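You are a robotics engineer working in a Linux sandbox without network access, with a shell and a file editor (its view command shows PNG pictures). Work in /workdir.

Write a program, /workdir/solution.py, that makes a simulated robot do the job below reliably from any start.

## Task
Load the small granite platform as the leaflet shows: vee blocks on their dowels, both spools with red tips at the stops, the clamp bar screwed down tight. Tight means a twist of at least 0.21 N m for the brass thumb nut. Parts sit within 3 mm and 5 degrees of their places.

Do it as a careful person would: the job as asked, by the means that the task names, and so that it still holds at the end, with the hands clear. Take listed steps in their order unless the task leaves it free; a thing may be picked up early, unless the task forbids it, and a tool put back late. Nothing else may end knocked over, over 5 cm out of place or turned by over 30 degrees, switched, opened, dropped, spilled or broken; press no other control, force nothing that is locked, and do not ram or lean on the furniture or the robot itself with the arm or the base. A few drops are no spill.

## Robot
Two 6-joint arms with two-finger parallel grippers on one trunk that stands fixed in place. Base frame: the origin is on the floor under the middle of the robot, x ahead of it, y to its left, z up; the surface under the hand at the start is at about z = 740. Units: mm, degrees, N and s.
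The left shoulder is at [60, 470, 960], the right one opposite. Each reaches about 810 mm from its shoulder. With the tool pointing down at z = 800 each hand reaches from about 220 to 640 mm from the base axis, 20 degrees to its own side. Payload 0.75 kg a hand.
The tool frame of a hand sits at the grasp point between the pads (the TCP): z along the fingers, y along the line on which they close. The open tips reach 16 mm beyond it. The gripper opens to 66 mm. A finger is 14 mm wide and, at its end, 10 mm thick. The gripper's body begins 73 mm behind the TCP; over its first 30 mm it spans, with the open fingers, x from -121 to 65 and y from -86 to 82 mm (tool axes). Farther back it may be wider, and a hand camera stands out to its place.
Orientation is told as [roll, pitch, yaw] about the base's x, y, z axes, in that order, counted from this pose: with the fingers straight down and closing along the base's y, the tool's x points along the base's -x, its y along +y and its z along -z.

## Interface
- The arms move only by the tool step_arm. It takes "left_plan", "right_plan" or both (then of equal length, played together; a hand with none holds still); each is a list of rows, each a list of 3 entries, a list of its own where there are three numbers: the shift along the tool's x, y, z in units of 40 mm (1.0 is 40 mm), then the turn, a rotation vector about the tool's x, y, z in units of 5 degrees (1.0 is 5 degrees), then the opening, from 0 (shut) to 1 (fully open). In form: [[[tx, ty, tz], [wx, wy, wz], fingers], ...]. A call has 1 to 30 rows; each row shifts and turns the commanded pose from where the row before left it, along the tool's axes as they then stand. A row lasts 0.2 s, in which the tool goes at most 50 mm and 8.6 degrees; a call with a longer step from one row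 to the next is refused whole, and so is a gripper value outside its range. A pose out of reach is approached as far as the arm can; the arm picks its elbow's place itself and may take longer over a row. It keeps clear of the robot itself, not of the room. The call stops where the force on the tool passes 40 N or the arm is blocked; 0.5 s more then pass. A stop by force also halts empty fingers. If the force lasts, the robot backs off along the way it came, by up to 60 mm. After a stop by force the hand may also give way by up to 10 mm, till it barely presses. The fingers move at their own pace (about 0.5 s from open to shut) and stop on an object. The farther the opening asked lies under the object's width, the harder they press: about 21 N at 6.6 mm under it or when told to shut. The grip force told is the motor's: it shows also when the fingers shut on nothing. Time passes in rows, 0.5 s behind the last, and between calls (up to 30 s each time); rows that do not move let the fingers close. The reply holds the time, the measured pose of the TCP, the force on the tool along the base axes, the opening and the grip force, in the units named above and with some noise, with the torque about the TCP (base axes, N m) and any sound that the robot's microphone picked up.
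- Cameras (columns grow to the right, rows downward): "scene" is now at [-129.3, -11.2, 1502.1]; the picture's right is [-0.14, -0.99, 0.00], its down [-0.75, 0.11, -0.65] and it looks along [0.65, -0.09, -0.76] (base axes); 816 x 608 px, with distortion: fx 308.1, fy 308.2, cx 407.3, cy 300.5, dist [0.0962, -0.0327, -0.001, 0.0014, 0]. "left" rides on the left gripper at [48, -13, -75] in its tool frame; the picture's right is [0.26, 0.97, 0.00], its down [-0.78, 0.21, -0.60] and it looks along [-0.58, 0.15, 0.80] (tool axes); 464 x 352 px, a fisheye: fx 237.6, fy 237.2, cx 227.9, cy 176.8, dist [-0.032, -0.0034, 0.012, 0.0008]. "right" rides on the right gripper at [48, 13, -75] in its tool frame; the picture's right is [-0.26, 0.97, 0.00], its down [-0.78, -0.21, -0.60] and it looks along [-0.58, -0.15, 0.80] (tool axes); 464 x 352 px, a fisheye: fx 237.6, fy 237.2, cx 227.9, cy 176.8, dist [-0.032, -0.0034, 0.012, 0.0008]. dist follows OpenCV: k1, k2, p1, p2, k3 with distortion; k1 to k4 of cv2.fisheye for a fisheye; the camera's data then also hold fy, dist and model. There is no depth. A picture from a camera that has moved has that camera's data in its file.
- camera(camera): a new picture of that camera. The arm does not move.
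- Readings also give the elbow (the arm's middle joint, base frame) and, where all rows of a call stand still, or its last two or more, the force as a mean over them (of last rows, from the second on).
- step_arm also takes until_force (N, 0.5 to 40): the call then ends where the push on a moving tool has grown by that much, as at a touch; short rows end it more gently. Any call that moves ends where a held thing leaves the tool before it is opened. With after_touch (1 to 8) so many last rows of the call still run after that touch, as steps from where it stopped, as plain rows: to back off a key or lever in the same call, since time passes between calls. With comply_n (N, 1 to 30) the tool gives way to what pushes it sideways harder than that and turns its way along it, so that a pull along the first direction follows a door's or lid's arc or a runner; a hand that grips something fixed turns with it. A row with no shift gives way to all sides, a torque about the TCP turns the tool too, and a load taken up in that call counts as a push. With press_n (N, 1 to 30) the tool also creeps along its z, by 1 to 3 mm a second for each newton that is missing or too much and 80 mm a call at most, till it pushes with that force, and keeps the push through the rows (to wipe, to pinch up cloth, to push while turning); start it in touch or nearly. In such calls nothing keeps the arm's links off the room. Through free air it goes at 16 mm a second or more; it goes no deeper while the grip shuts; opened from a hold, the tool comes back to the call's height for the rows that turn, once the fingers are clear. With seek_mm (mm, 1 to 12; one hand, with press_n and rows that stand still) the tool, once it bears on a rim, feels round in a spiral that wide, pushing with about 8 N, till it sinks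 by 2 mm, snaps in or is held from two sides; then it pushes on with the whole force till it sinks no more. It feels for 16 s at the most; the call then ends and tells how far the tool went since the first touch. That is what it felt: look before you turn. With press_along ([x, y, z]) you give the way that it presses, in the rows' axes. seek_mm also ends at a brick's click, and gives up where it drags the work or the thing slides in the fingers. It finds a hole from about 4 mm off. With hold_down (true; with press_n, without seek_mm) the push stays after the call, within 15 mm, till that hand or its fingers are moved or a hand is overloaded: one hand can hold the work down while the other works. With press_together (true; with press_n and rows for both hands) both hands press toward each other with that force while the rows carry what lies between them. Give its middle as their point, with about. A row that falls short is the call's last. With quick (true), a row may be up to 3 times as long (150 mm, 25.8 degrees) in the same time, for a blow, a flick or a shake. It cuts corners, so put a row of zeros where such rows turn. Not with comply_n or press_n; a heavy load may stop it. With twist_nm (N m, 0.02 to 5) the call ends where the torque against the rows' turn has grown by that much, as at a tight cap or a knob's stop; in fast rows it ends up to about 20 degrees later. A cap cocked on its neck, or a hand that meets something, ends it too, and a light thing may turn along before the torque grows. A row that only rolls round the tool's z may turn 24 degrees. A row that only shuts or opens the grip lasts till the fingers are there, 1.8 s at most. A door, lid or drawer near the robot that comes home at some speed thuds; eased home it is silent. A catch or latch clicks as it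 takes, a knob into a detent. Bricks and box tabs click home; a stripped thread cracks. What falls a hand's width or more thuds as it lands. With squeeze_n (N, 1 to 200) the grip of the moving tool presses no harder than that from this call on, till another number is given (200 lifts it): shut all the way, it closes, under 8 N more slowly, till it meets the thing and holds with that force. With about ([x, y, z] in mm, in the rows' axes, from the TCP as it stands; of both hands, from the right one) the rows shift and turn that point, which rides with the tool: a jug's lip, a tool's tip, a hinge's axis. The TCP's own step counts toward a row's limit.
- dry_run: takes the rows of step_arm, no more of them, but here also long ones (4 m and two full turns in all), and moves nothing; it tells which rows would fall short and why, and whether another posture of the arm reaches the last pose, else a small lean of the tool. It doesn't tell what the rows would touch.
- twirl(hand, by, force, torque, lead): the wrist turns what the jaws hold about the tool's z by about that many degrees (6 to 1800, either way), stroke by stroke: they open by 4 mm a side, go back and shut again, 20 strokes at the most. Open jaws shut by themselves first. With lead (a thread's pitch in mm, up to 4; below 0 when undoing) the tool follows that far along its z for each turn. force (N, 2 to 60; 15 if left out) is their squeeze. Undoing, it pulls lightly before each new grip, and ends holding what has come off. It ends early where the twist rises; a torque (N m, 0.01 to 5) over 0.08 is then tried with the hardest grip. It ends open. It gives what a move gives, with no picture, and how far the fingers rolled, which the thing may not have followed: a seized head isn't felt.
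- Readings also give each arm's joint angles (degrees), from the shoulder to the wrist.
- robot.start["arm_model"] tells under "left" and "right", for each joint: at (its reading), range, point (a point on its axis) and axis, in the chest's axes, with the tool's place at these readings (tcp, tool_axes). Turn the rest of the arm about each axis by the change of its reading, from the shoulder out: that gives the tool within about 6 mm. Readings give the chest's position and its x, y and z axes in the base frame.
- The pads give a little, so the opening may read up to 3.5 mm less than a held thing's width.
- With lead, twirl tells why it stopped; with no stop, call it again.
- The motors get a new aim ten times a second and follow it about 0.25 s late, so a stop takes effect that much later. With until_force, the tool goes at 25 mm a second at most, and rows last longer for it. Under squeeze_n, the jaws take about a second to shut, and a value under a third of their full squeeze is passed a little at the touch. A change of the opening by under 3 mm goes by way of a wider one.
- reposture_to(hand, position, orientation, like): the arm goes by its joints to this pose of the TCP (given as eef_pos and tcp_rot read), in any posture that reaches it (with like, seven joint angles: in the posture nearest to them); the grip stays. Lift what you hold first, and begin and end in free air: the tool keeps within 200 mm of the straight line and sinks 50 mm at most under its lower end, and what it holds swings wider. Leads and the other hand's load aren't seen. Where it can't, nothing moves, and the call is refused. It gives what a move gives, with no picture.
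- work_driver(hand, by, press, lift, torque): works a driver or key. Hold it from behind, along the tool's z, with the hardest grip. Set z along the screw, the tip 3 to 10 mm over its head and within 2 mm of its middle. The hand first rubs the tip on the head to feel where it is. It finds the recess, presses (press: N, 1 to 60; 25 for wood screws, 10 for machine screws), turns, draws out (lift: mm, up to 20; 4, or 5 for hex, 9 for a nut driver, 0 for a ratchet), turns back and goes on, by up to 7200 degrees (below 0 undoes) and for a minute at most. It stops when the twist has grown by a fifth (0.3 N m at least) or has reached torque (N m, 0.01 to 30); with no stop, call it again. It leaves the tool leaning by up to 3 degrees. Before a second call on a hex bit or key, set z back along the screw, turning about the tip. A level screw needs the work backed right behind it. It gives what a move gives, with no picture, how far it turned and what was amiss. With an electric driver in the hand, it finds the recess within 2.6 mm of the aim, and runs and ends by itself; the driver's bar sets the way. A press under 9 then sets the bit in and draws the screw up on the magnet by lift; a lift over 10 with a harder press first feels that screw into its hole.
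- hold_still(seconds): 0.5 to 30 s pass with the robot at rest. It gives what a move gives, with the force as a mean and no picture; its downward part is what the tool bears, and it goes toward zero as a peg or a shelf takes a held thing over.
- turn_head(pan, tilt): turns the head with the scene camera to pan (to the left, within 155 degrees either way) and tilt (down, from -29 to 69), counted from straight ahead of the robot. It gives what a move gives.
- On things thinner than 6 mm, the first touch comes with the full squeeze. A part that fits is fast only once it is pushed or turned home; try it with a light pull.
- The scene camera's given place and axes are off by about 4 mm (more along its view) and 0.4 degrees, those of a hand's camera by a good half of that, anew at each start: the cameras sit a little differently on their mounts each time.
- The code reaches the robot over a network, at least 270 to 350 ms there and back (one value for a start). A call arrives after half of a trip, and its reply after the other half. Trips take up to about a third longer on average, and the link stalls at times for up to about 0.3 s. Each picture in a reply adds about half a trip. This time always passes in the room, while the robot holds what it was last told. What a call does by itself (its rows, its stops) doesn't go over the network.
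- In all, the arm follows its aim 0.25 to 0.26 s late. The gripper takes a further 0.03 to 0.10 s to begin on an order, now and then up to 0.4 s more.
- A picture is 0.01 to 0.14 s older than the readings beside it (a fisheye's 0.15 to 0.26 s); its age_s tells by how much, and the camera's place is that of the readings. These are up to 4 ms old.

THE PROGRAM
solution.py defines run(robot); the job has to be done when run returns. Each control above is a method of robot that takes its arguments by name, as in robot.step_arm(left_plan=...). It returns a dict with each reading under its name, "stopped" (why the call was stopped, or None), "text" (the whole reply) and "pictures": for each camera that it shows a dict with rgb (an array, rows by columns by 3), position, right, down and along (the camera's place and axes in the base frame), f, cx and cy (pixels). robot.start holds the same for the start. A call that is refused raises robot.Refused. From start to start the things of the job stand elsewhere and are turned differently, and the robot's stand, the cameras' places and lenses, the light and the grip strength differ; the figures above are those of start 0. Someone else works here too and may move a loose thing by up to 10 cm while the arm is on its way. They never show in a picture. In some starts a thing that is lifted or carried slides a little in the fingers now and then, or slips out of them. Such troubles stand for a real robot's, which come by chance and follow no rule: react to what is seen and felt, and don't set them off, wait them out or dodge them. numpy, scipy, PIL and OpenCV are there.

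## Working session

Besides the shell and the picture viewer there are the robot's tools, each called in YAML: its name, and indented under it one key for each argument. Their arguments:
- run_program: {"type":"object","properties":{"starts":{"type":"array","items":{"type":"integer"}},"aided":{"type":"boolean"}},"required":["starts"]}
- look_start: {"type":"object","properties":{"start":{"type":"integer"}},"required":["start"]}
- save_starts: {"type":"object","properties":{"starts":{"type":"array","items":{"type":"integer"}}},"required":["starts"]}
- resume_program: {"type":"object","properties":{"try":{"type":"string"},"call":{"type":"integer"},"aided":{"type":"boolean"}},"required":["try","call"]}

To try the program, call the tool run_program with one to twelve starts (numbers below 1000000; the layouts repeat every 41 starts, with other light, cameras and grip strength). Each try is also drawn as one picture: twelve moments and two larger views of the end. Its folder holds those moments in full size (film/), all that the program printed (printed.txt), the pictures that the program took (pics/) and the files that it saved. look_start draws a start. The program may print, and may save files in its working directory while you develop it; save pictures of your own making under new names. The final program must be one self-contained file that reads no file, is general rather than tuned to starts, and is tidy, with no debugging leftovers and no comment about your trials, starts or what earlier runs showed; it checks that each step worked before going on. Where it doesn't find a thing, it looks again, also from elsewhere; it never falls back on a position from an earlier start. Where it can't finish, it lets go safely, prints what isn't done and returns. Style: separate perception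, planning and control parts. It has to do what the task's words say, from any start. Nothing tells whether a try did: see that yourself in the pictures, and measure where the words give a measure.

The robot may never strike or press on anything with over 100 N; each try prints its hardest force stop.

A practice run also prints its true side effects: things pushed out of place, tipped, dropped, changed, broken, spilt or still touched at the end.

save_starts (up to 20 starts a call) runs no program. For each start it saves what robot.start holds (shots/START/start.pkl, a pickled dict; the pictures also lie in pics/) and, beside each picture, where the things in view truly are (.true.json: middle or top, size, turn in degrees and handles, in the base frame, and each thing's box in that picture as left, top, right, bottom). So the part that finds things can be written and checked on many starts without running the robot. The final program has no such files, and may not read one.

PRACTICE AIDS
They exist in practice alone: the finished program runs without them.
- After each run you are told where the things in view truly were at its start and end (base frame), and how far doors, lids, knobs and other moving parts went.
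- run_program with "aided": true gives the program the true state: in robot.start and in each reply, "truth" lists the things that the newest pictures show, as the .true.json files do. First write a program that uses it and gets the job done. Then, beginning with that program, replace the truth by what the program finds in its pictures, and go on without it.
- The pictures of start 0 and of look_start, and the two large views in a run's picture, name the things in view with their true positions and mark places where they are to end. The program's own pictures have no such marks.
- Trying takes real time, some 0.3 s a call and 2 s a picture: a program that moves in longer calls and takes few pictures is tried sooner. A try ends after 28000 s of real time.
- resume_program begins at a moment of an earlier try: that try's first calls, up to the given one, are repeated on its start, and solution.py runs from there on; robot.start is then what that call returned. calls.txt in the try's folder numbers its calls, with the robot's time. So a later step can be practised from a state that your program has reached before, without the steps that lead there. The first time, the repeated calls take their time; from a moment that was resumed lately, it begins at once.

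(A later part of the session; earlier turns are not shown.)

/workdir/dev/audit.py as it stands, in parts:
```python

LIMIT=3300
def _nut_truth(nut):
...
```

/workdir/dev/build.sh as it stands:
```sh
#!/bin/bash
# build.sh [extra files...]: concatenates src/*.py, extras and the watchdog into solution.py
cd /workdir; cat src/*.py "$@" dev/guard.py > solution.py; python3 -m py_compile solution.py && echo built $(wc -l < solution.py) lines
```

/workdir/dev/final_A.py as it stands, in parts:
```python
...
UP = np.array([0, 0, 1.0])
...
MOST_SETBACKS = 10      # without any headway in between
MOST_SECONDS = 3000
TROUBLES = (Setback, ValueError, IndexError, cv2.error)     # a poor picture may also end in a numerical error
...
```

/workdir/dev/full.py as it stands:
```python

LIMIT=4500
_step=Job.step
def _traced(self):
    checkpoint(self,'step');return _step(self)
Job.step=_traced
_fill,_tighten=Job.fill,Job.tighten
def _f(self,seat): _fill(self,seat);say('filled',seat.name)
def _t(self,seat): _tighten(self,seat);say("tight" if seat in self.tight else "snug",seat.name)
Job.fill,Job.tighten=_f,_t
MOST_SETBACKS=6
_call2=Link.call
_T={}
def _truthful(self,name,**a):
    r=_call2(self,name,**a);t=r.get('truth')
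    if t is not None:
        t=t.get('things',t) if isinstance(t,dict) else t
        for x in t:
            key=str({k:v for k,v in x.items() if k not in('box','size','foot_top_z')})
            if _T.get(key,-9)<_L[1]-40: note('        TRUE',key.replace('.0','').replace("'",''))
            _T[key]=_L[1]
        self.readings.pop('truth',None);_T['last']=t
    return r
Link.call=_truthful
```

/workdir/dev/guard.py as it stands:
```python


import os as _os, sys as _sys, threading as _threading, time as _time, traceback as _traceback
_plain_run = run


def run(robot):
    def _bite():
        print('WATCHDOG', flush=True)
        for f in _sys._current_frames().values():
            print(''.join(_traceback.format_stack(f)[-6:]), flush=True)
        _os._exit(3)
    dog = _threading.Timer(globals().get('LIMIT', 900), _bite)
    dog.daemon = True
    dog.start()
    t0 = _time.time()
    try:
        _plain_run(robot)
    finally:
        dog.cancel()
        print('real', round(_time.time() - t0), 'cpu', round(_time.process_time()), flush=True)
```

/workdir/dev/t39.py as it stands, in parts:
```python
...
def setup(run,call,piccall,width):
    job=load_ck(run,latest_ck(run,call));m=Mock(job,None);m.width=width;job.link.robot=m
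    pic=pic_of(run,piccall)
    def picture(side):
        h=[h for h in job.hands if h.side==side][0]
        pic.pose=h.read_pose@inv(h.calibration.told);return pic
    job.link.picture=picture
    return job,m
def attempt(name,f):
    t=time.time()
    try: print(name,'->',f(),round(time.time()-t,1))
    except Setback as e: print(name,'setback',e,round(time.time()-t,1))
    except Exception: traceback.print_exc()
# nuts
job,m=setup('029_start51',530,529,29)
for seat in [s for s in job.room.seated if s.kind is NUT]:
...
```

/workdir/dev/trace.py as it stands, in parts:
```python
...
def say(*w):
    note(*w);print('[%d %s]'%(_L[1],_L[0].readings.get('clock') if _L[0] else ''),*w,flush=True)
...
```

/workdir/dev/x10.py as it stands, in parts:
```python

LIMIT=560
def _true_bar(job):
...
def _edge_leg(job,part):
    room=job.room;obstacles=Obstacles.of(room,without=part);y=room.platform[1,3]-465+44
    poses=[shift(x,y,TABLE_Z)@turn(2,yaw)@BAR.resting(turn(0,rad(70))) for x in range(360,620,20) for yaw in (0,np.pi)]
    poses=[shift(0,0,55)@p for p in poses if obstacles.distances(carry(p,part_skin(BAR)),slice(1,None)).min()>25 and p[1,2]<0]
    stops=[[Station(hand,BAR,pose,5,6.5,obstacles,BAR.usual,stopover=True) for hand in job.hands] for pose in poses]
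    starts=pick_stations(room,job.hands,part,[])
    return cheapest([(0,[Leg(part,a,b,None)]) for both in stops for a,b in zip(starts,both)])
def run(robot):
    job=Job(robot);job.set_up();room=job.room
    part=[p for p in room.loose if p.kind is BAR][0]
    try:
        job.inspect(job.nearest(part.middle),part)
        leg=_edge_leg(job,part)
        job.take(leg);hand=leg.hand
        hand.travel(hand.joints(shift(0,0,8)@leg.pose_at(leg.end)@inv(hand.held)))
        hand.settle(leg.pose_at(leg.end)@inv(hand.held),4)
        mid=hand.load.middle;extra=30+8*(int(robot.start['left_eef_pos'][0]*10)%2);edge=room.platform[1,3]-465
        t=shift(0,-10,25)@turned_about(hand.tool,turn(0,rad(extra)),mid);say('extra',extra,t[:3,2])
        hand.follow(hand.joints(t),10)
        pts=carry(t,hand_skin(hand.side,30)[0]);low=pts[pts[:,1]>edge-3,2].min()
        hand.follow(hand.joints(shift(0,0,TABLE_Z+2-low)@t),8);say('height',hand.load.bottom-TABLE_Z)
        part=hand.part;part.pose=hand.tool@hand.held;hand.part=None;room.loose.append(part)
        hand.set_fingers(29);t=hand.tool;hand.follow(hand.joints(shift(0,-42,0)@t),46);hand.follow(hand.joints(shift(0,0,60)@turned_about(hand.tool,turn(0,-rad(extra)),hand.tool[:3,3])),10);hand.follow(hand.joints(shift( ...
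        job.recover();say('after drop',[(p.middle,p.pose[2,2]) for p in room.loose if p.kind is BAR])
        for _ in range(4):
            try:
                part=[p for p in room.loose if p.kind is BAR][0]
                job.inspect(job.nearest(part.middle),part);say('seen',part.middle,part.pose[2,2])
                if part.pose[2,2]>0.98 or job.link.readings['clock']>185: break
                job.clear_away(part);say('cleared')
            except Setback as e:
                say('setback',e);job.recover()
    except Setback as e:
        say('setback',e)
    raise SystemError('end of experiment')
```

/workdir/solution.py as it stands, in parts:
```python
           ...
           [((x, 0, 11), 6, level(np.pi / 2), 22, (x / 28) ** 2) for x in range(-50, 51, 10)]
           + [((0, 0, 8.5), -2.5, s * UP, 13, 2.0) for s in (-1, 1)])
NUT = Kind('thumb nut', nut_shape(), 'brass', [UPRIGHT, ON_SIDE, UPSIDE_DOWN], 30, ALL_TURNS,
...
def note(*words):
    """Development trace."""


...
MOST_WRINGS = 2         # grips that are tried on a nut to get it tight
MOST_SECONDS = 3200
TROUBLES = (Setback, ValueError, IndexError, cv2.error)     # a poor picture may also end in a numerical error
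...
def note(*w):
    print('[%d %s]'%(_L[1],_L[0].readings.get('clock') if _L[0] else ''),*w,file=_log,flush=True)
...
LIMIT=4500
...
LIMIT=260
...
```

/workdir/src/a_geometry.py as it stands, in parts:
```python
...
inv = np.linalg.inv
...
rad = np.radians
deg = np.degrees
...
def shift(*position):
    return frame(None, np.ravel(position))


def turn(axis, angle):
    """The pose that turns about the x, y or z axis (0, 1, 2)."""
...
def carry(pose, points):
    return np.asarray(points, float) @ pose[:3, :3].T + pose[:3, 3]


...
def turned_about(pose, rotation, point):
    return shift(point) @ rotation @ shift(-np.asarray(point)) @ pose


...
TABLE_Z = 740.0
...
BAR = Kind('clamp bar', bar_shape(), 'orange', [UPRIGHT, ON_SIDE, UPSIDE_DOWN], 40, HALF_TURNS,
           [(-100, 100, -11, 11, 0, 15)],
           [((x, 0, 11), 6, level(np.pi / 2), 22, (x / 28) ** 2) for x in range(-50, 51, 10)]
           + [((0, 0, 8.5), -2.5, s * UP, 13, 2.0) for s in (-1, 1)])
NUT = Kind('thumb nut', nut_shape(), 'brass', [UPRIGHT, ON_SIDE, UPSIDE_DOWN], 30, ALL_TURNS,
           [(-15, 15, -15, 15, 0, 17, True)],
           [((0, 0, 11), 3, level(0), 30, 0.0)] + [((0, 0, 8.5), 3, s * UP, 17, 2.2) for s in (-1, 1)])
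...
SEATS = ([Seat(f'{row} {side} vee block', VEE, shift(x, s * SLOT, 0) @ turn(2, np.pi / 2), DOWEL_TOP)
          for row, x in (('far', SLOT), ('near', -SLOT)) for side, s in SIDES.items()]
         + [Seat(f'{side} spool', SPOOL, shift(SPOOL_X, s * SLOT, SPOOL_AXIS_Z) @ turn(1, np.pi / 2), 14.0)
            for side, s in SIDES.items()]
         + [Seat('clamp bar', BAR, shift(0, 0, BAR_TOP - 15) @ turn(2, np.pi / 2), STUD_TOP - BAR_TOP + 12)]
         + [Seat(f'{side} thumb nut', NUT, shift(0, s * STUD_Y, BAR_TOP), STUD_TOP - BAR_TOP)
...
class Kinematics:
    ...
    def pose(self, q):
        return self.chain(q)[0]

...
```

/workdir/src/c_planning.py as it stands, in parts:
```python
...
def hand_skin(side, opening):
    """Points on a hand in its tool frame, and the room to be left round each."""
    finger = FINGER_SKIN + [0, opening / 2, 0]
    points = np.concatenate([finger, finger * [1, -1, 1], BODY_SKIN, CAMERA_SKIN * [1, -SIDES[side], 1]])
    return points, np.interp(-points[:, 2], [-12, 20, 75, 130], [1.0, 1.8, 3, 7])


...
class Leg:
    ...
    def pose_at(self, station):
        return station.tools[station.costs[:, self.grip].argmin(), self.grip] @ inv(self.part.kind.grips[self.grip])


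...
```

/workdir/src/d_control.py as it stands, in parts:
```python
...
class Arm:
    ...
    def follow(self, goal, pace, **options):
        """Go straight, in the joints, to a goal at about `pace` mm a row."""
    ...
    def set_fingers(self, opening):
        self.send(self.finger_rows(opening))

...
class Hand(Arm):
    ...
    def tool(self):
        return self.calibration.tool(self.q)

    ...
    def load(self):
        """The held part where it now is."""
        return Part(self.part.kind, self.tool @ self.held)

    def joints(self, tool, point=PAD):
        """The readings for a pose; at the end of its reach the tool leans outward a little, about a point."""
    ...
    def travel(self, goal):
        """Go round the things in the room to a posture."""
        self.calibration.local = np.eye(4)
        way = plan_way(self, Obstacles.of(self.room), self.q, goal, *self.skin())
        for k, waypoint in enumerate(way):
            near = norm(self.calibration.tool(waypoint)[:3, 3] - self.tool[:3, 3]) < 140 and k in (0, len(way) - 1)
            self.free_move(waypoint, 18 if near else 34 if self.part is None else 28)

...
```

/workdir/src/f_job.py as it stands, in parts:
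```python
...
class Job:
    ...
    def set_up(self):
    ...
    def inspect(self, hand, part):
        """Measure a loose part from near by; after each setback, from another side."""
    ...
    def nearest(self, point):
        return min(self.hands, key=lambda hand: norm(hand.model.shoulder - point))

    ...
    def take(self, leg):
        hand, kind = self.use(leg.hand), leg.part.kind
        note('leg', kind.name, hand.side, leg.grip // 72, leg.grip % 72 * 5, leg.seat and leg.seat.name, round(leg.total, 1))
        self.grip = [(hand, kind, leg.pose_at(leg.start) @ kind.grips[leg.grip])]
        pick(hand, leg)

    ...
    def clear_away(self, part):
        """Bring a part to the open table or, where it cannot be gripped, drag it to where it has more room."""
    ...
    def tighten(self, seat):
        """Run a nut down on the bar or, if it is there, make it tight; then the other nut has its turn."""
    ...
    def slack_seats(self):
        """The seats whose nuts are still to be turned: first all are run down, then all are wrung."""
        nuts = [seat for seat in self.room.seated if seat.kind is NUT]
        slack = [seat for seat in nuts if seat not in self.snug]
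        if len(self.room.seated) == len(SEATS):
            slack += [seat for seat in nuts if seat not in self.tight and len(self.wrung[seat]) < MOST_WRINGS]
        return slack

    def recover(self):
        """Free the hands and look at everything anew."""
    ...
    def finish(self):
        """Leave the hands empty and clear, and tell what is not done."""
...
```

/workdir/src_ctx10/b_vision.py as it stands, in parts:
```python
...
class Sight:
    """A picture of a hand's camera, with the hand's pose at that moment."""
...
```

resume_program:
  try: "033_start51"
  call: 40
  aided: true

```text
start 51: the program crashed; ended at 135 s after 20 calls; force stops 0; side effects: pf bar on the floor; picture: runs/035_start51/film.png
truly, at the start (base frame, mm): blue vee block middle [332.0, 280.0, 755.0], turned 42.0 degrees; blue vee block middle [415.0, 309.0, 755.0], turned 88.0 degrees; blue vee block middle [375.0, 432.0, 755.0], turned -12.0 degrees; blue vee block middle [473.0, 316.0, 755.0], turned -54.0 degrees; red-tipped spool middle [341.0, 127.0, 803.0], turned -75.0 degrees; red-tipped spool middle [358.0, 59.0, 803.0], turned -75.0 degrees; orange clamp bar middle [337.0, -136.0, 747.0], turned -66.0 degrees; brass thumb nut middle [444.0, -84.0, 748.0], turned 175.0 degrees; brass thumb nut middle [592.0, -127.0, 748.0], turned -23.0 degrees; twin spool pallet middle [350.0, 93.0, 757.0], turned -75.0 degrees
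truly, at the end (base frame, mm): blue vee block middle [332.0, 280.0, 755.0], turned 42.0 degrees; blue vee block middle [415.0, 309.0, 755.0], turned 88.0 degrees; blue vee block middle [375.0, 432.0, 755.0], turned -12.0 degrees; blue vee block middle [473.0, 316.0, 755.0], turned -54.0 degrees; red-tipped spool middle [341.0, 127.0, 803.0], turned -75.0 degrees; red-tipped spool middle [358.0, 59.0, 803.0], turned -75.0 degrees; brass thumb nut middle [444.0, -84.0, 748.0], turned 175.0 degrees; brass thumb nut middle [592.0, -127.0, 748.0], turned -23.0 degrees; twin spool pallet middle [350.0, 93.0, 757.0], turned -75.0 degrees; leaflet middle [813.0, 146.0, 873.0], turned -104.0 degrees
real 49 cpu 7
Traceback (most recent call last):
  File "solution.py", line 2684, in run
    _plain_run(robot)
    ~~~~~~~~~~^^^^^^^
  File "solution.py", line 2660, in run
    part=[p for p in room.loose if p.kind is BAR][0]
         ~~~~~~~~~~~~~~~~~~~~~~~~~~~~~~~~~~~~~~~~^^^
IndexError: list index out of range
```

```bash
cd /workdir; python3 - <<'E'
s=open('dev/x10.py').read()
head=s[:s.index('def run(robot):')].replace('LIMIT=560','LIMIT=330')
open('dev/x12.py','w').write(head+'''def _drop(job,part):
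    room=job.room
    leg=_edge_leg(job,part)
    if leg is None: raise SystemError('no leg')
    job.take(leg);hand=leg.hand
    hand.travel(hand.joints(shift(0,0,8)@leg.pose_at(leg.end)@inv(hand.held)))
    mid=hand.load.middle;extra=34;edge=room.platform[1,3]-465
    t=shift(0,4,17)@turned_about(hand.tool,turn(0,rad(extra)),mid)
    hand.follow(hand.joints(t),20)
    pts=carry(t,hand_skin(hand.side,30)[0]);low=pts[pts[:,1]>edge-3,2].min()
    hand.follow(hand.joints(shift(0,0,TABLE_Z+2-low)@t),14)
    part=hand.part;part.pose=hand.tool@hand.held;hand.part=None;room.loose.append(part)
    hand.set_fingers(29);t=hand.tool;hand.follow(hand.joints(shift(0,-42,0)@t),46)
    hand.follow(hand.joints(shift(0,0,100)@turned_about(hand.tool,turn(0,-rad(extra)),hand.tool[:3,3])),25)
    job.upset.add(BAR);job.grip=[];part.seen_closely=False
    job.recover()
def run(robot):
    job=Job(robot);job.set_up();room=job.room;tries=0
    for _ in range(8):
        try:
            part=[p for p in room.loose if p.kind is BAR][0]
            job.inspect(job.nearest(part.middle),part);say('seen',part.middle,round(part.pose[2,2],2))
            now=job.link.readings['clock']
            if abs(part.pose[2,2])>0.98:
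                if tries or now>140 or part.pose[2,2]<0: break
                _drop(job,part)
            elif now<215:
                tries+=1;job.clear_away(part);say('cleared')
            else: break
        except Setback as e:
            say('setback',e);job.recover()
    raise SystemError('end of experiment')
''')
E
dev/build.sh dev/trace.py dev/full.py dev/x12.py
```

```text
built 2716 lines
```

run_program:
  starts: [51,54,92,95,133,136,50]
  aided: true

```text
start 51: the program crashed; ended at 177 s after 87 calls; force stops 0; side effects: pf bar was dropped, not set down; picture: runs/036_start51/film.png
truly, at the start (base frame, mm): blue vee block middle [332.0, 280.0, 755.0], turned 42.0 degrees; blue vee block middle [415.0, 309.0, 755.0], turned 88.0 degrees; blue vee block middle [375.0, 432.0, 755.0], turned -12.0 degrees; blue vee block middle [473.0, 316.0, 755.0], turned -54.0 degrees; red-tipped spool middle [341.0, 127.0, 803.0], turned -75.0 degrees; red-tipped spool middle [358.0, 59.0, 803.0], turned -75.0 degrees; orange clamp bar middle [337.0, -136.0, 747.0], turned -66.0 degrees; brass thumb nut middle [444.0, -84.0, 748.0], turned 175.0 degrees; brass thumb nut middle [592.0, -127.0, 748.0], turned -23.0 degrees; twin spool pallet middle [350.0, 93.0, 757.0], turned -75.0 degrees
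truly, at the end (base frame, mm): blue vee block middle [332.0, 280.0, 755.0], turned 42.0 degrees; blue vee block middle [415.0, 309.0, 755.0], turned 88.0 degrees; blue vee block middle [375.0, 432.0, 755.0], turned -12.0 degrees; blue vee block middle [473.0, 316.0, 755.0], turned -54.0 degrees; red-tipped spool middle [341.0, 127.0, 803.0], turned -75.0 degrees; red-tipped spool middle [358.0, 59.0, 803.0], turned -75.0 degrees; orange clamp bar middle [345.0, -330.0, 747.0], turned -153.0 degrees; brass thumb nut middle [444.0, -84.0, 748.0], turned 175.0 degrees; brass thumb nut middle [592.0, -127.0, 748.0], turned -23.0 degrees; twin spool pallet middle [350.0, 93.0, 757.0], turned -75.0 degrees
[20 45.3] seen [ 338.7 -141.5  747.7] 1.0
[41 88.0] seen [ 336.8 -340.8  747.6] 1.0
[65 131.9] seen [ 363.1 -347.3  748.2] 1.0
[87 176.2] seen [ 347.7 -335.   747.7] 1.0
real 231 cpu 33
Traceback (most recent call last):
  File "solution.py", line 2713, in run
    _plain_run(robot)
    ~~~~~~~~~~^^^^^^^
  File "solution.py", line 2695, in run
    raise SystemError('end of experiment')
SystemError: end of experiment

start 54: the program crashed; ended at 170 s after 83 calls; force stops 0; side effects: none; picture: runs/036_start54/film.png
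truly, at the start (base frame, mm): blue vee block middle [399.0, 402.0, 755.0], turned -42.0 degrees; blue vee block middle [331.0, 227.0, 755.0], turned -9.0 degrees; blue vee block middle [593.0, 192.0, 755.0], turned 104.0 degrees; blue vee block middle [494.0, 235.0, 755.0], turned 46.0 degrees; red-tipped spool middle [379.0, 64.0, 803.0], turned -88.0 degrees; red-tipped spool middle [382.0, -6.0, 803.0], turned -88.0 degrees; orange clamp bar middle [471.0, -288.0, 747.0], turned -104.0 degrees; brass thumb nut middle [428.0, -130.0, 748.0], turned -40.0 degrees; brass thumb nut middle [382.0, -202.0, 748.0], turned 174.0 degrees; twin spool pallet middle [381.0, 29.0, 757.0], turned -88.0 degrees
truly, at the end (base frame, mm): blue vee block middle [399.0, 402.0, 755.0], turned -42.0 degrees; blue vee block middle [331.0, 227.0, 755.0], turned -9.0 degrees; blue vee block middle [593.0, 192.0, 755.0], turned 104.0 degrees; blue vee block middle [494.0, 235.0, 755.0], turned 46.0 degrees; red-tipped spool middle [379.0, 64.0, 803.0], turned -88.0 degrees; red-tipped spool middle [382.0, -6.0, 803.0], turned -88.0 degrees; orange clamp bar middle [507.0, -261.0, 747.0], turned -170.0 degrees; brass thumb nut middle [428.0, -130.0, 748.0], turned -40.0 degrees; brass thumb nut middle [382.0, -202.0, 748.0], turned 174.0 degrees; leaflet middle [770.0, -115.0, 873.0], turned -85.0 degrees; twin spool pallet middle [381.0, 29.0, 757.0], turned -88.0 degrees; new element middle [425.0, 780.0, 771.0], turned -90.0 degrees
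[20 48.0] seen [ 469.  -290.5  747.5] 1.0
[40 88.1] seen [ 327.7 -298.3  747.6] 1.0
[61 130.7] seen [ 331.1 -376.2  751.1] -0.03
[81 165.1] cleared
[83 169.1] seen [ 503.7 -264.4  748.3] 1.0
real 211 cpu 32
Traceback (most recent call last):
  File "solution.py", line 2713, in run
    _plain_run(robot)
    ~~~~~~~~~~^^^^^^^
  File "solution.py", line 2695, in run
    raise SystemError('end of experiment')
SystemError: end of experiment

start 92: the program crashed; ended at 242 s after 109 calls; force stops 0; side effects: pf bar was dropped, not set down; picture: runs/036_start92/film.png
truly, at the start (base frame, mm): blue vee block middle [332.0, 280.0, 755.0], turned 42.0 degrees; blue vee block middle [415.0, 309.0, 755.0], turned 88.0 degrees; blue vee block middle [375.0, 432.0, 755.0], turned -12.0 degrees; blue vee block middle [473.0, 316.0, 755.0], turned -54.0 degrees; red-tipped spool middle [341.0, 127.0, 803.0], turned -75.0 degrees; red-tipped spool middle [358.0, 59.0, 803.0], turned -75.0 degrees; orange clamp bar middle [337.0, -136.0, 747.0], turned -66.0 degrees; brass thumb nut middle [444.0, -84.0, 748.0], turned 175.0 degrees; brass thumb nut middle [592.0, -127.0, 748.0], turned -23.0 degrees; twin spool pallet middle [350.0, 93.0, 757.0], turned -75.0 degrees
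truly, at the end (base frame, mm): blue vee block middle [332.0, 280.0, 755.0], turned 42.0 degrees; blue vee block middle [415.0, 309.0, 755.0], turned 88.0 degrees; blue vee block middle [375.0, 432.0, 755.0], turned -12.0 degrees; blue vee block middle [473.0, 316.0, 755.0], turned -54.0 degrees; red-tipped spool middle [341.0, 127.0, 803.0], turned -75.0 degrees; red-tipped spool middle [358.0, 59.0, 803.0], turned -75.0 degrees; orange clamp bar middle [454.0, -193.0, 751.0], turned 3.0 degrees; brass thumb nut middle [444.0, -84.0, 748.0], turned 175.0 degrees; brass thumb nut middle [592.0, -127.0, 748.0], turned -23.0 degrees; twin spool pallet middle [350.0, 93.0, 757.0], turned -75.0 degrees
[20 46.5] seen [ 336.2 -130.1  747.6] 1.0
[40 90.7] seen [ 305.7 -185.7  747.6] 1.0
[62 139.5] seen [ 319.7 -208.8  747.7] 1.0
[83 189.3] seen [ 364.7 -322.2  751. ] 0.0
[107 236.5] cleared
[109 241.2] seen [ 451.  -191.9  751.3] 0.01
real 302 cpu 48
Traceback (most recent call last):
  File "solution.py", line 2713, in run
    _plain_run(robot)
    ~~~~~~~~~~^^^^^^^
  File "solution.py", line 2695, in run
    raise SystemError('end of experiment')
SystemError: end of experiment

start 95: the program crashed; ended at 176 s after 84 calls; force stops 0; side effects: pf bar was dropped, not set down; picture: runs/036_start95/film.png
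truly, at the start (base frame, mm): blue vee block middle [399.0, 402.0, 755.0], turned -42.0 degrees; blue vee block middle [331.0, 227.0, 755.0], turned -9.0 degrees; blue vee block middle [593.0, 192.0, 755.0], turned 104.0 degrees; blue vee block middle [494.0, 235.0, 755.0], turned 46.0 degrees; red-tipped spool middle [379.0, 64.0, 803.0], turned -88.0 degrees; red-tipped spool middle [382.0, -6.0, 803.0], turned -88.0 degrees; orange clamp bar middle [471.0, -288.0, 747.0], turned -104.0 degrees; brass thumb nut middle [428.0, -130.0, 748.0], turned -40.0 degrees; brass thumb nut middle [382.0, -202.0, 748.0], turned 174.0 degrees; twin spool pallet middle [381.0, 29.0, 757.0], turned -88.0 degrees
truly, at the end (base frame, mm): blue vee block middle [399.0, 402.0, 755.0], turned -42.0 degrees; blue vee block middle [331.0, 227.0, 755.0], turned -9.0 degrees; blue vee block middle [593.0, 192.0, 755.0], turned 104.0 degrees; blue vee block middle [494.0, 235.0, 755.0], turned 46.0 degrees; red-tipped spool middle [379.0, 64.0, 803.0], turned -88.0 degrees; red-tipped spool middle [382.0, -6.0, 803.0], turned -88.0 degrees; orange clamp bar middle [324.0, -434.0, 747.0], turned -165.0 degrees; brass thumb nut middle [428.0, -130.0, 748.0], turned -40.0 degrees; brass thumb nut middle [382.0, -202.0, 748.0], turned 174.0 degrees
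[20 45.8] seen [ 483.1 -285.7  748.2] 1.0
[42 88.9] seen [ 333.5 -377.7  747.7] 1.0
[62 130.2] seen [ 323.1 -319.3  747.6] 1.0
[84 175.2] seen [ 340.5 -433.5  747.8] -1.0
real 226 cpu 34
Traceback (most recent call last):
  File "solution.py", line 2713, in run
    _plain_run(robot)
    ~~~~~~~~~~^^^^^^^
  File "solution.py", line 2695, in run
    raise SystemError('end of experiment')
SystemError: end of experiment

start 133: the program crashed; ended at 142 s after 65 calls; force stops 0; side effects: none; picture: runs/036_start133/film.png
truly, at the start (base frame, mm): blue vee block middle [332.0, 280.0, 755.0], turned 42.0 degrees; blue vee block middle [415.0, 309.0, 755.0], turned 88.0 degrees; blue vee block middle [375.0, 432.0, 755.0], turned -12.0 degrees; blue vee block middle [473.0, 316.0, 755.0], turned -54.0 degrees; red-tipped spool middle [341.0, 127.0, 803.0], turned -75.0 degrees; red-tipped spool middle [358.0, 59.0, 803.0], turned -75.0 degrees; orange clamp bar middle [337.0, -136.0, 747.0], turned -66.0 degrees; brass thumb nut middle [444.0, -84.0, 748.0], turned 175.0 degrees; brass thumb nut middle [592.0, -127.0, 748.0], turned -23.0 degrees; twin spool pallet middle [350.0, 93.0, 757.0], turned -75.0 degrees
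truly, at the end (base frame, mm): blue vee block middle [332.0, 280.0, 755.0], turned 42.0 degrees; blue vee block middle [415.0, 309.0, 755.0], turned 88.0 degrees; blue vee block middle [375.0, 432.0, 755.0], turned -12.0 degrees; blue vee block middle [473.0, 316.0, 755.0], turned -54.0 degrees; red-tipped spool middle [341.0, 127.0, 803.0], turned -75.0 degrees; red-tipped spool middle [358.0, 59.0, 803.0], turned -75.0 degrees; orange clamp bar middle [364.0, -307.0, 747.0], turned 173.0 degrees; brass thumb nut middle [444.0, -84.0, 748.0], turned 175.0 degrees; brass thumb nut middle [592.0, -127.0, 748.0], turned -23.0 degrees; twin spool pallet middle [350.0, 93.0, 757.0], turned -75.0 degrees
[20 47.5] seen [ 337.  -137.8  747.6] 1.0
[44 95.9] seen [ 356.2 -281.   747.8] 1.0
[65 140.9] seen [ 362.6 -308.4  748.2] 1.0
real 181 cpu 26
Traceback (most recent call last):
  File "solution.py", line 2713, in run
    _plain_run(robot)
    ~~~~~~~~~~^^^^^^^
  File "solution.py", line 2695, in run
    raise SystemError('end of experiment')
SystemError: end of experiment

start 136: the program crashed; ended at 183 s after 84 calls; force stops 0; side effects: none; picture: runs/036_start136/film.png
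truly, at the start (base frame, mm): blue vee block middle [399.0, 402.0, 755.0], turned -42.0 degrees; blue vee block middle [331.0, 227.0, 755.0], turned -9.0 degrees; blue vee block middle [593.0, 192.0, 755.0], turned 104.0 degrees; blue vee block middle [494.0, 235.0, 755.0], turned 46.0 degrees; red-tipped spool middle [379.0, 64.0, 803.0], turned -88.0 degrees; red-tipped spool middle [382.0, -6.0, 803.0], turned -88.0 degrees; orange clamp bar middle [471.0, -288.0, 747.0], turned -104.0 degrees; brass thumb nut middle [428.0, -130.0, 748.0], turned -40.0 degrees; brass thumb nut middle [382.0, -202.0, 748.0], turned 174.0 degrees; twin spool pallet middle [381.0, 29.0, 757.0], turned -88.0 degrees
truly, at the end (base frame, mm): blue vee block middle [399.0, 402.0, 755.0], turned -42.0 degrees; blue vee block middle [331.0, 227.0, 755.0], turned -9.0 degrees; blue vee block middle [593.0, 192.0, 755.0], turned 104.0 degrees; blue vee block middle [494.0, 235.0, 755.0], turned 46.0 degrees; red-tipped spool middle [379.0, 64.0, 803.0], turned -88.0 degrees; red-tipped spool middle [382.0, -6.0, 803.0], turned -88.0 degrees; orange clamp bar middle [359.0, -402.0, 747.0], turned -1.0 degrees; brass thumb nut middle [428.0, -130.0, 748.0], turned -40.0 degrees; brass thumb nut middle [382.0, -202.0, 748.0], turned 174.0 degrees; twin spool pallet middle [381.0, 29.0, 757.0], turned -88.0 degrees
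[20 48.6] seen [ 471.7 -289.7  748.3] 1.0
[40 89.5] seen [ 360.2 -395.2  747.6] 1.0
[61 130.6] seen [ 345.7 -277.5  747.7] 1.0
[84 182.7] seen [ 360.2 -404.7  748. ] 1.0
real 224 cpu 34
Traceback (most recent call last):
  File "solution.py", line 2713, in run
    _plain_run(robot)
    ~~~~~~~~~~^^^^^^^
  File "solution.py", line 2695, in run
    raise SystemError('end of experiment')
SystemError: end of experiment

start 50: the program crashed; ended at 179 s after 83 calls; force stops 0; side effects: pf bar was dropped, not set down; picture: runs/036_start50/film.png
truly, at the start (base frame, mm): blue vee block middle [493.0, 352.0, 755.0], turned 73.0 degrees; blue vee block middle [398.0, 241.0, 755.0], turned 46.0 degrees; blue vee block middle [444.0, 477.0, 755.0], turned 137.0 degrees; blue vee block middle [614.0, 312.0, 755.0], turned 86.0 degrees; red-tipped spool middle [398.0, 151.0, 803.0], turned -76.0 degrees; red-tipped spool middle [415.0, 83.0, 803.0], turned -76.0 degrees; orange clamp bar middle [465.0, -287.0, 747.0], turned -102.0 degrees; brass thumb nut middle [435.0, -38.0, 748.0], turned 43.0 degrees; brass thumb nut middle [618.0, -330.0, 748.0], turned 118.0 degrees; twin spool pallet middle [406.0, 117.0, 757.0], turned -76.0 degrees
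truly, at the end (base frame, mm): blue vee block middle [493.0, 352.0, 755.0], turned 73.0 degrees; blue vee block middle [398.0, 241.0, 755.0], turned 46.0 degrees; blue vee block middle [444.0, 477.0, 755.0], turned 137.0 degrees; blue vee block middle [614.0, 312.0, 755.0], turned 86.0 degrees; red-tipped spool middle [398.0, 151.0, 803.0], turned -76.0 degrees; red-tipped spool middle [415.0, 83.0, 803.0], turned -76.0 degrees; orange clamp bar middle [365.0, -389.0, 747.0], turned 3.0 degrees; brass thumb nut middle [435.0, -38.0, 748.0], turned 43.0 degrees; brass thumb nut middle [618.0, -330.0, 748.0], turned 118.0 degrees; twin spool pallet middle [406.0, 117.0, 757.0], turned -76.0 degrees
[20 43.6] seen [ 467.2 -287.9  747.6] 1.0
[40 85.5] seen [ 350.  -309.   748.3] 1.0
[62 136.3] seen [ 361.  -310.   747.6] 1.0
[83 178.5] seen [ 365.1 -388.6  747.6] 1.0
real 223 cpu 30
Traceback (most recent call last):
  File "solution.py", line 2713, in run
    _plain_run(robot)
    ~~~~~~~~~~^^^^^^^
  File "solution.py", line 2695, in run
    raise SystemError('end of experiment')
SystemError: end of experiment
```

```bash
cd /workdir; awk '/\[83 189.3\] seen/{f=1} f' runs/036_start92/log.txt | grep -v "stock\|TRUE" | cut -c1-150 | head -42; awk '/\[61 130.7\] seen/{f=1} f' runs/036_start54/log.txt | grep -v "stock\|TRUE" | cut -c1-150 | sed -n '8,32p'
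python3 - <<'E'
s=open('/workdir/dev/t39.py').read()
exec(s[:s.index('# nuts')])
job,m=setup('029_start51',530,529,29)
job.wrung={seat:[] for seat in SEATS}
nuts=[s for s in job.room.seated if s.kind is NUT];print(len(job.room.seated),len(nuts));job.snug=set(nuts);job.tight=set()
def nut_height(hand,nut,seat):
    nut.pose=seat;return 0.0
Sight.locate_hand=lambda s,lasting=True:True
old=m.step_arm
for torque in (0.1,0.3):
    def step_arm(**a):
        out=old(**a)
        for k in out:
            if k.endswith('torque'): out[k]=[0,0,torque]
        return out
    m.step_arm=step_arm;job.wrung={seat:[] for seat in SEATS};job.tight=set()
    for _ in range(6):
        slack=job.slack_seats()
        if not slack: break
        attempt('tighten',lambda:job.tighten(slack[0]))
        print(slack[0].name,len(job.tight),[(h.side,round(deg(np.arccos(-t[2,2])))) for h,t in job.wrung[slack[0]]])
    job.finish()
E
```

```text
[83 189.3] seen [ 364.7 -322.2  751. ] 0.0
[83 189.3] leg clamp bar right 12 0 None 6.7
[84 202.7]       . step_arm right 8 [ 372.4 -327.2  815.7] F [-0.1  0.6  2.6] T [-1.   1.8  1. ] o 65.8 0.1  
[85 204.0]       . step_arm right 1 [ 371.4 -327.8  814.1] F [-3.4 -1.4  1.3] T [ 0.6 -1.3  0.3] o 20.9 0.1  
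[86 204.0] pick clamp bar 20 share 1.0 133 [ 2.2 -1.4 -2.9 -2.5  0.   0. ]
[87 206.3]       . step_arm right 4 [ 371.1 -329.8  785. ] F [-4.7 -2.3  1.3] T [-0.5  1.4 -0.3] o 20.9 0.0  
[88 207.5]       . step_arm right 1 [ 371.8 -328.6  785.4] F [-5.7 -2.7  1.5] T [ 1.1 -1.4 -0.1] o 20.9 0.1  
[89 207.5] pick clamp bar 0 share 1.0 135 [ 1.8 -0.8 -1.  -2.1 -0.3  0.1]
[90 209.7]       . step_arm right 3 [ 374.8 -329.4  765.2] F [-3.5 -3.1  2.3] T [-0.6  1.4 -0.2] o 20.9 0.1  
[91 212.0]       . step_arm right 3 [ 375.6 -328.1  765.2] F [-4.6 -1.8  2.1] T [-0.5 -1.7 -0.3] o 11.4 31.8  
[91 212.0] gripped 11.4 of 13 31.8
[92 213.5]       . step_arm right 3 [ 375.1 -328.7  780. ] F [-0.6 -1.  -7. ] T [ 0.5 -1.6  0.4] o 11.4 32.3  
[93 213.5]   held 11.4  moved [-3.2 -2.4  2.7  2.5 -0.6 -0. ] F [-0.6 -1.  -7. ]
[94 216.1]       . step_arm right 4 [ 374.5 -329.1  850.4] F [-0.3 -0.7 -5.7] T [ 0.2 -1.4  0.1] o 11.4 31.9  
[95 219.3]       . step_arm right 11 [ 459.5 -216.8  848.7] F [-5.8 -0.9  0.7] T [-1.1 -0.8 -0.7] o 11.4 32.3  
[96 221.0]       . step_arm right 4 [ 460.  -215.6  790.6] F [-7.  -1.4  1.8] T [0.  0.9 1.5] o 11.4 32.2  
[97 221.0]   held 11.4  moved [ 2.6  0.1 -0.4 -0.7 -0.7 -0.3] F [-7.  -1.4  1.8]
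[98 223.1]       . step_arm right 2 [ 465.2 -215.2  775.9] F [-6.6 -1.8  2.8] T [-0.9 -0.9 -1.1] o 11.4 32.2  
[99 224.4]       . step_arm right 2 [ 464.6 -213.8  771. ] F [-6.1 -1.3  3. ] T [0.7 0.7 1.7] o 11.3 32.1  
[99 224.4]   lower 2 2.7 [-6.1 -1.3  3. ]
[100 225.7]       . step_arm right 2 [ 464.8 -213.6  767.7] F [-6.6 -2.2  2.4] T [0.6 0.8 1. ] o 11.3 32.0  
[100 225.7]   lower -1 -0.6 [-6.6 -2.2  2.4]
[101 227.0]       . step_arm right 2 [ 464.3 -213.5  765.1] F [-5.5 -1.8  1.8] T [0.5 0.6 1.3] o 11.3 31.8  
[101 227.0]   lower -4 -3.2 [-5.5 -1.8  1.8]
[102 228.3]       . step_arm right 2 [ 465.1 -213.2  763.3] F [-6.1 -3.5  4.2] T [0.1 0.2 0.5] o 11.3 32.0  
[102 228.3]   lower -7 -5.0 [-6.1 -3.5  4.2]
[103 229.6]       . step_arm right 2 [ 465.3 -213.1  763.1] F [-11.8  -7.4  12.5] T [-3.2 -0.3 -1.3] o 11.3 31.8  
[103 229.6]   lower -10 -5.2 [-11.8  -7.4  12.5]
[104 230.7]       . step_arm right 1 [ 465.3 -213.1  763.1] F [-6.2 -5.3  8.6] T [-2.2 -0.5 -1.4] o 11.3 31.1  
[105 232.0]       . step_arm right 1 [ 464.5 -210.3  766.1] F [-7.2 -1.3  6.8] T [ 0.2  0.5 -0.7] o 18.7 0.1  
[106 234.3]       . step_arm right 7 [ 467.  -233.9  771.5] F [ 6.5  1.7 -5.3] T [-0.8 -1.  -1.3] o 19.3 0.1  
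[107 236.5]       . step_arm right 6 [ 468.5 -257.   809.9] F [ 6.7  0.4 -6. ] T [-0.8 -1.1 -1.6] o 19.3 0.0  
[107 236.5] cleared
[108 241.2]       . step_arm right 17 [ 452.  -192.9  847.3] F [ 2.   1.4 -2.8] T [-0.1  1.3 -0.1] o 66.1 0.2  
[109 241.2]   found clamp bar 1.0 90 [ 454.1 -193.1  750.8] [ 451.  -191.9  750. ] [  0.    1.    0.  749.9]
[109 241.2] seen [ 451.  -191.9  751.3] 0.01
[67 144.6]       . step_arm right 3 [ 337.1 -370.4  770.8] F [1.7 1.2 2.5] T [-0.9  1.1  0.2] o 21.2 0.1  
[68 146.2]       . step_arm right 3 [ 336.8 -370.5  770.5] F [0.9 0.1 6.5] T [ 0.   0.5 -0.3] o 11.4 24.2  
[68 146.2] gripped 11.4 of 13 24.2
[69 147.6]       . step_arm right 3 [ 337.3 -371.   784.8] F [-2.3 -0.5 -7.1] T [ 0.9 -1.8  0.5] o 11.4 24.2  
[70 147.6]   held 11.4  moved [ 0.  -0.3 -0.3  0.  -0.3 -0.1] F [-2.3 -0.5 -7.1]
[71 149.8]       . step_arm right 4 [ 337.3 -372.2  850.8] F [-1.7  0.6 -6.5] T [ 0.3 -1.6  0. ] o 11.4 24.2  
[72 152.6]       . step_arm right 10 [ 503.6 -265.8  779.1] F [-10.   -0.9   1.6] T [-1.3 -1.2 -1. ] o 11.4 24.2  
[73 152.6]   held 11.4  moved [ 0.   0.   0.2  0.  -0.   0. ] F [-10.   -0.9   1.6]
[74 154.4]       . step_arm right 2 [ 505.7 -264.9  765.8] F [-9.2 -1.7  1.9] T [0.1 1.  1.2] o 11.4 24.1  
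[75 155.6]       . step_arm right 2 [ 505.4 -264.7  760.5] F [-5.2 -0.8  3.2] T [-0.4  1.2  1.5] o 11.4 24.0  
[75 155.6]   lower 2 2.2 [-5.2 -0.8  3.2]
[76 156.9]       . step_arm right 2 [ 506.3 -264.5  760.2] F [-8.7 -1.1  5.7] T [0.1 2.  1.3] o 11.4 24.0  
[76 156.9]   lower -1 2.0 [-8.7 -1.1  5.7]
[77 158.2]       . step_arm right 2 [ 506.6 -264.4  760.1] F [-12.6  -4.   11.6] T [-1.1  0.6  0.4] o 11.4 23.7  
[77 158.2]   lower -4 1.9 [-12.6  -4.   11.6]
[78 159.2]       . step_arm right 1 [ 506.7 -264.3  760.2] F [-7.4 -1.6  3.6] T [-1.5 -0.9 -0.9] o 11.4 24.0  
[79 160.8]       . step_arm right 1 [ 506.3 -263.9  760.9] F [-0.8  0.1  0.6] T [1.  1.1 0.8] o 19.5 0.1  
[80 163.0]       . step_arm right 7 [ 511.7 -286.8  765.2] F [-7.5  0.4  1.1] T [-0.2 -1.5 -1.1] o 19.5 0.0  
[81 165.1]       . step_arm right 6 [ 517.2 -309.2  806.5] F [-2.   0.1 -3.7] T [-0.7 -0.6 -1.1] o 19.5 0.2  
[81 165.1] cleared
[82 169.1]       . step_arm right 15 [ 500.  -246.9  858.2] F [-0.6 -0.5 -4.3] T [ 0.   1.6 -0.1] o 66.1 0.0  
[83 169.1]   found clamp bar 1.0 151 [ 502.5 -264.5  747.5] [ 503.7 -264.4  748.3] [ -0.    0.    1.  740.8]
[83 169.1] seen [ 503.7 -264.4  748.3] 1.0
9 2
tighten -> None 2.6
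left thumb nut 0 [('left', 0)]
tighten -> None 3.0
right thumb nut 0 [('left', 40)]
tighten -> None 2.8
left thumb nut 0 [('left', 0), ('left', 0)]
tighten -> None 2.6
right thumb nut 0 [('left', 40), ('right', 45)]
not done: the left thumb nut was not felt to be tight; the right thumb nut was not felt to be tight
tighten -> None 2.5
left thumb nut 1 [('left', 0)]
tighten -> None 3.1
right thumb nut 2 [('left', 40)]
The platform is loaded and both nuts are tight.
```

```bash
cd /workdir; python3 - <<'E'
import sys; sys.path.insert(0,'dev'); from ed import *
sub(G,"((0, 0, 8.5), -2.5, s * UP, 13, 2.0)","((0, 0, 8.5), -5, s * UP, 13, 2.0)")
sub(J,"MOST_SECONDS = 3200","MOST_SECONDS = 3000")
E
python3 dev/final.py; cp solution.py dev/final_B.py; python3 -m py_compile solution.py && wc -l solution.py; grep -c "note(\|open(\|LIMIT\|_edge_leg" solution.py; diff dev/final_A.py solution.py | grep -c '^[<>]'; tail -8 solution.py
```

```text
final 2560 lines
2559 solution.py
0
114
                 for seat in seated if seat.kind is NUT and seat not in self.tight]
        print('not done: ' + '; '.join(left) if left else 'The platform is loaded and both nuts are tight.')


def run(robot):
    job = Job(robot)
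    job.work()
    job.finish()
```

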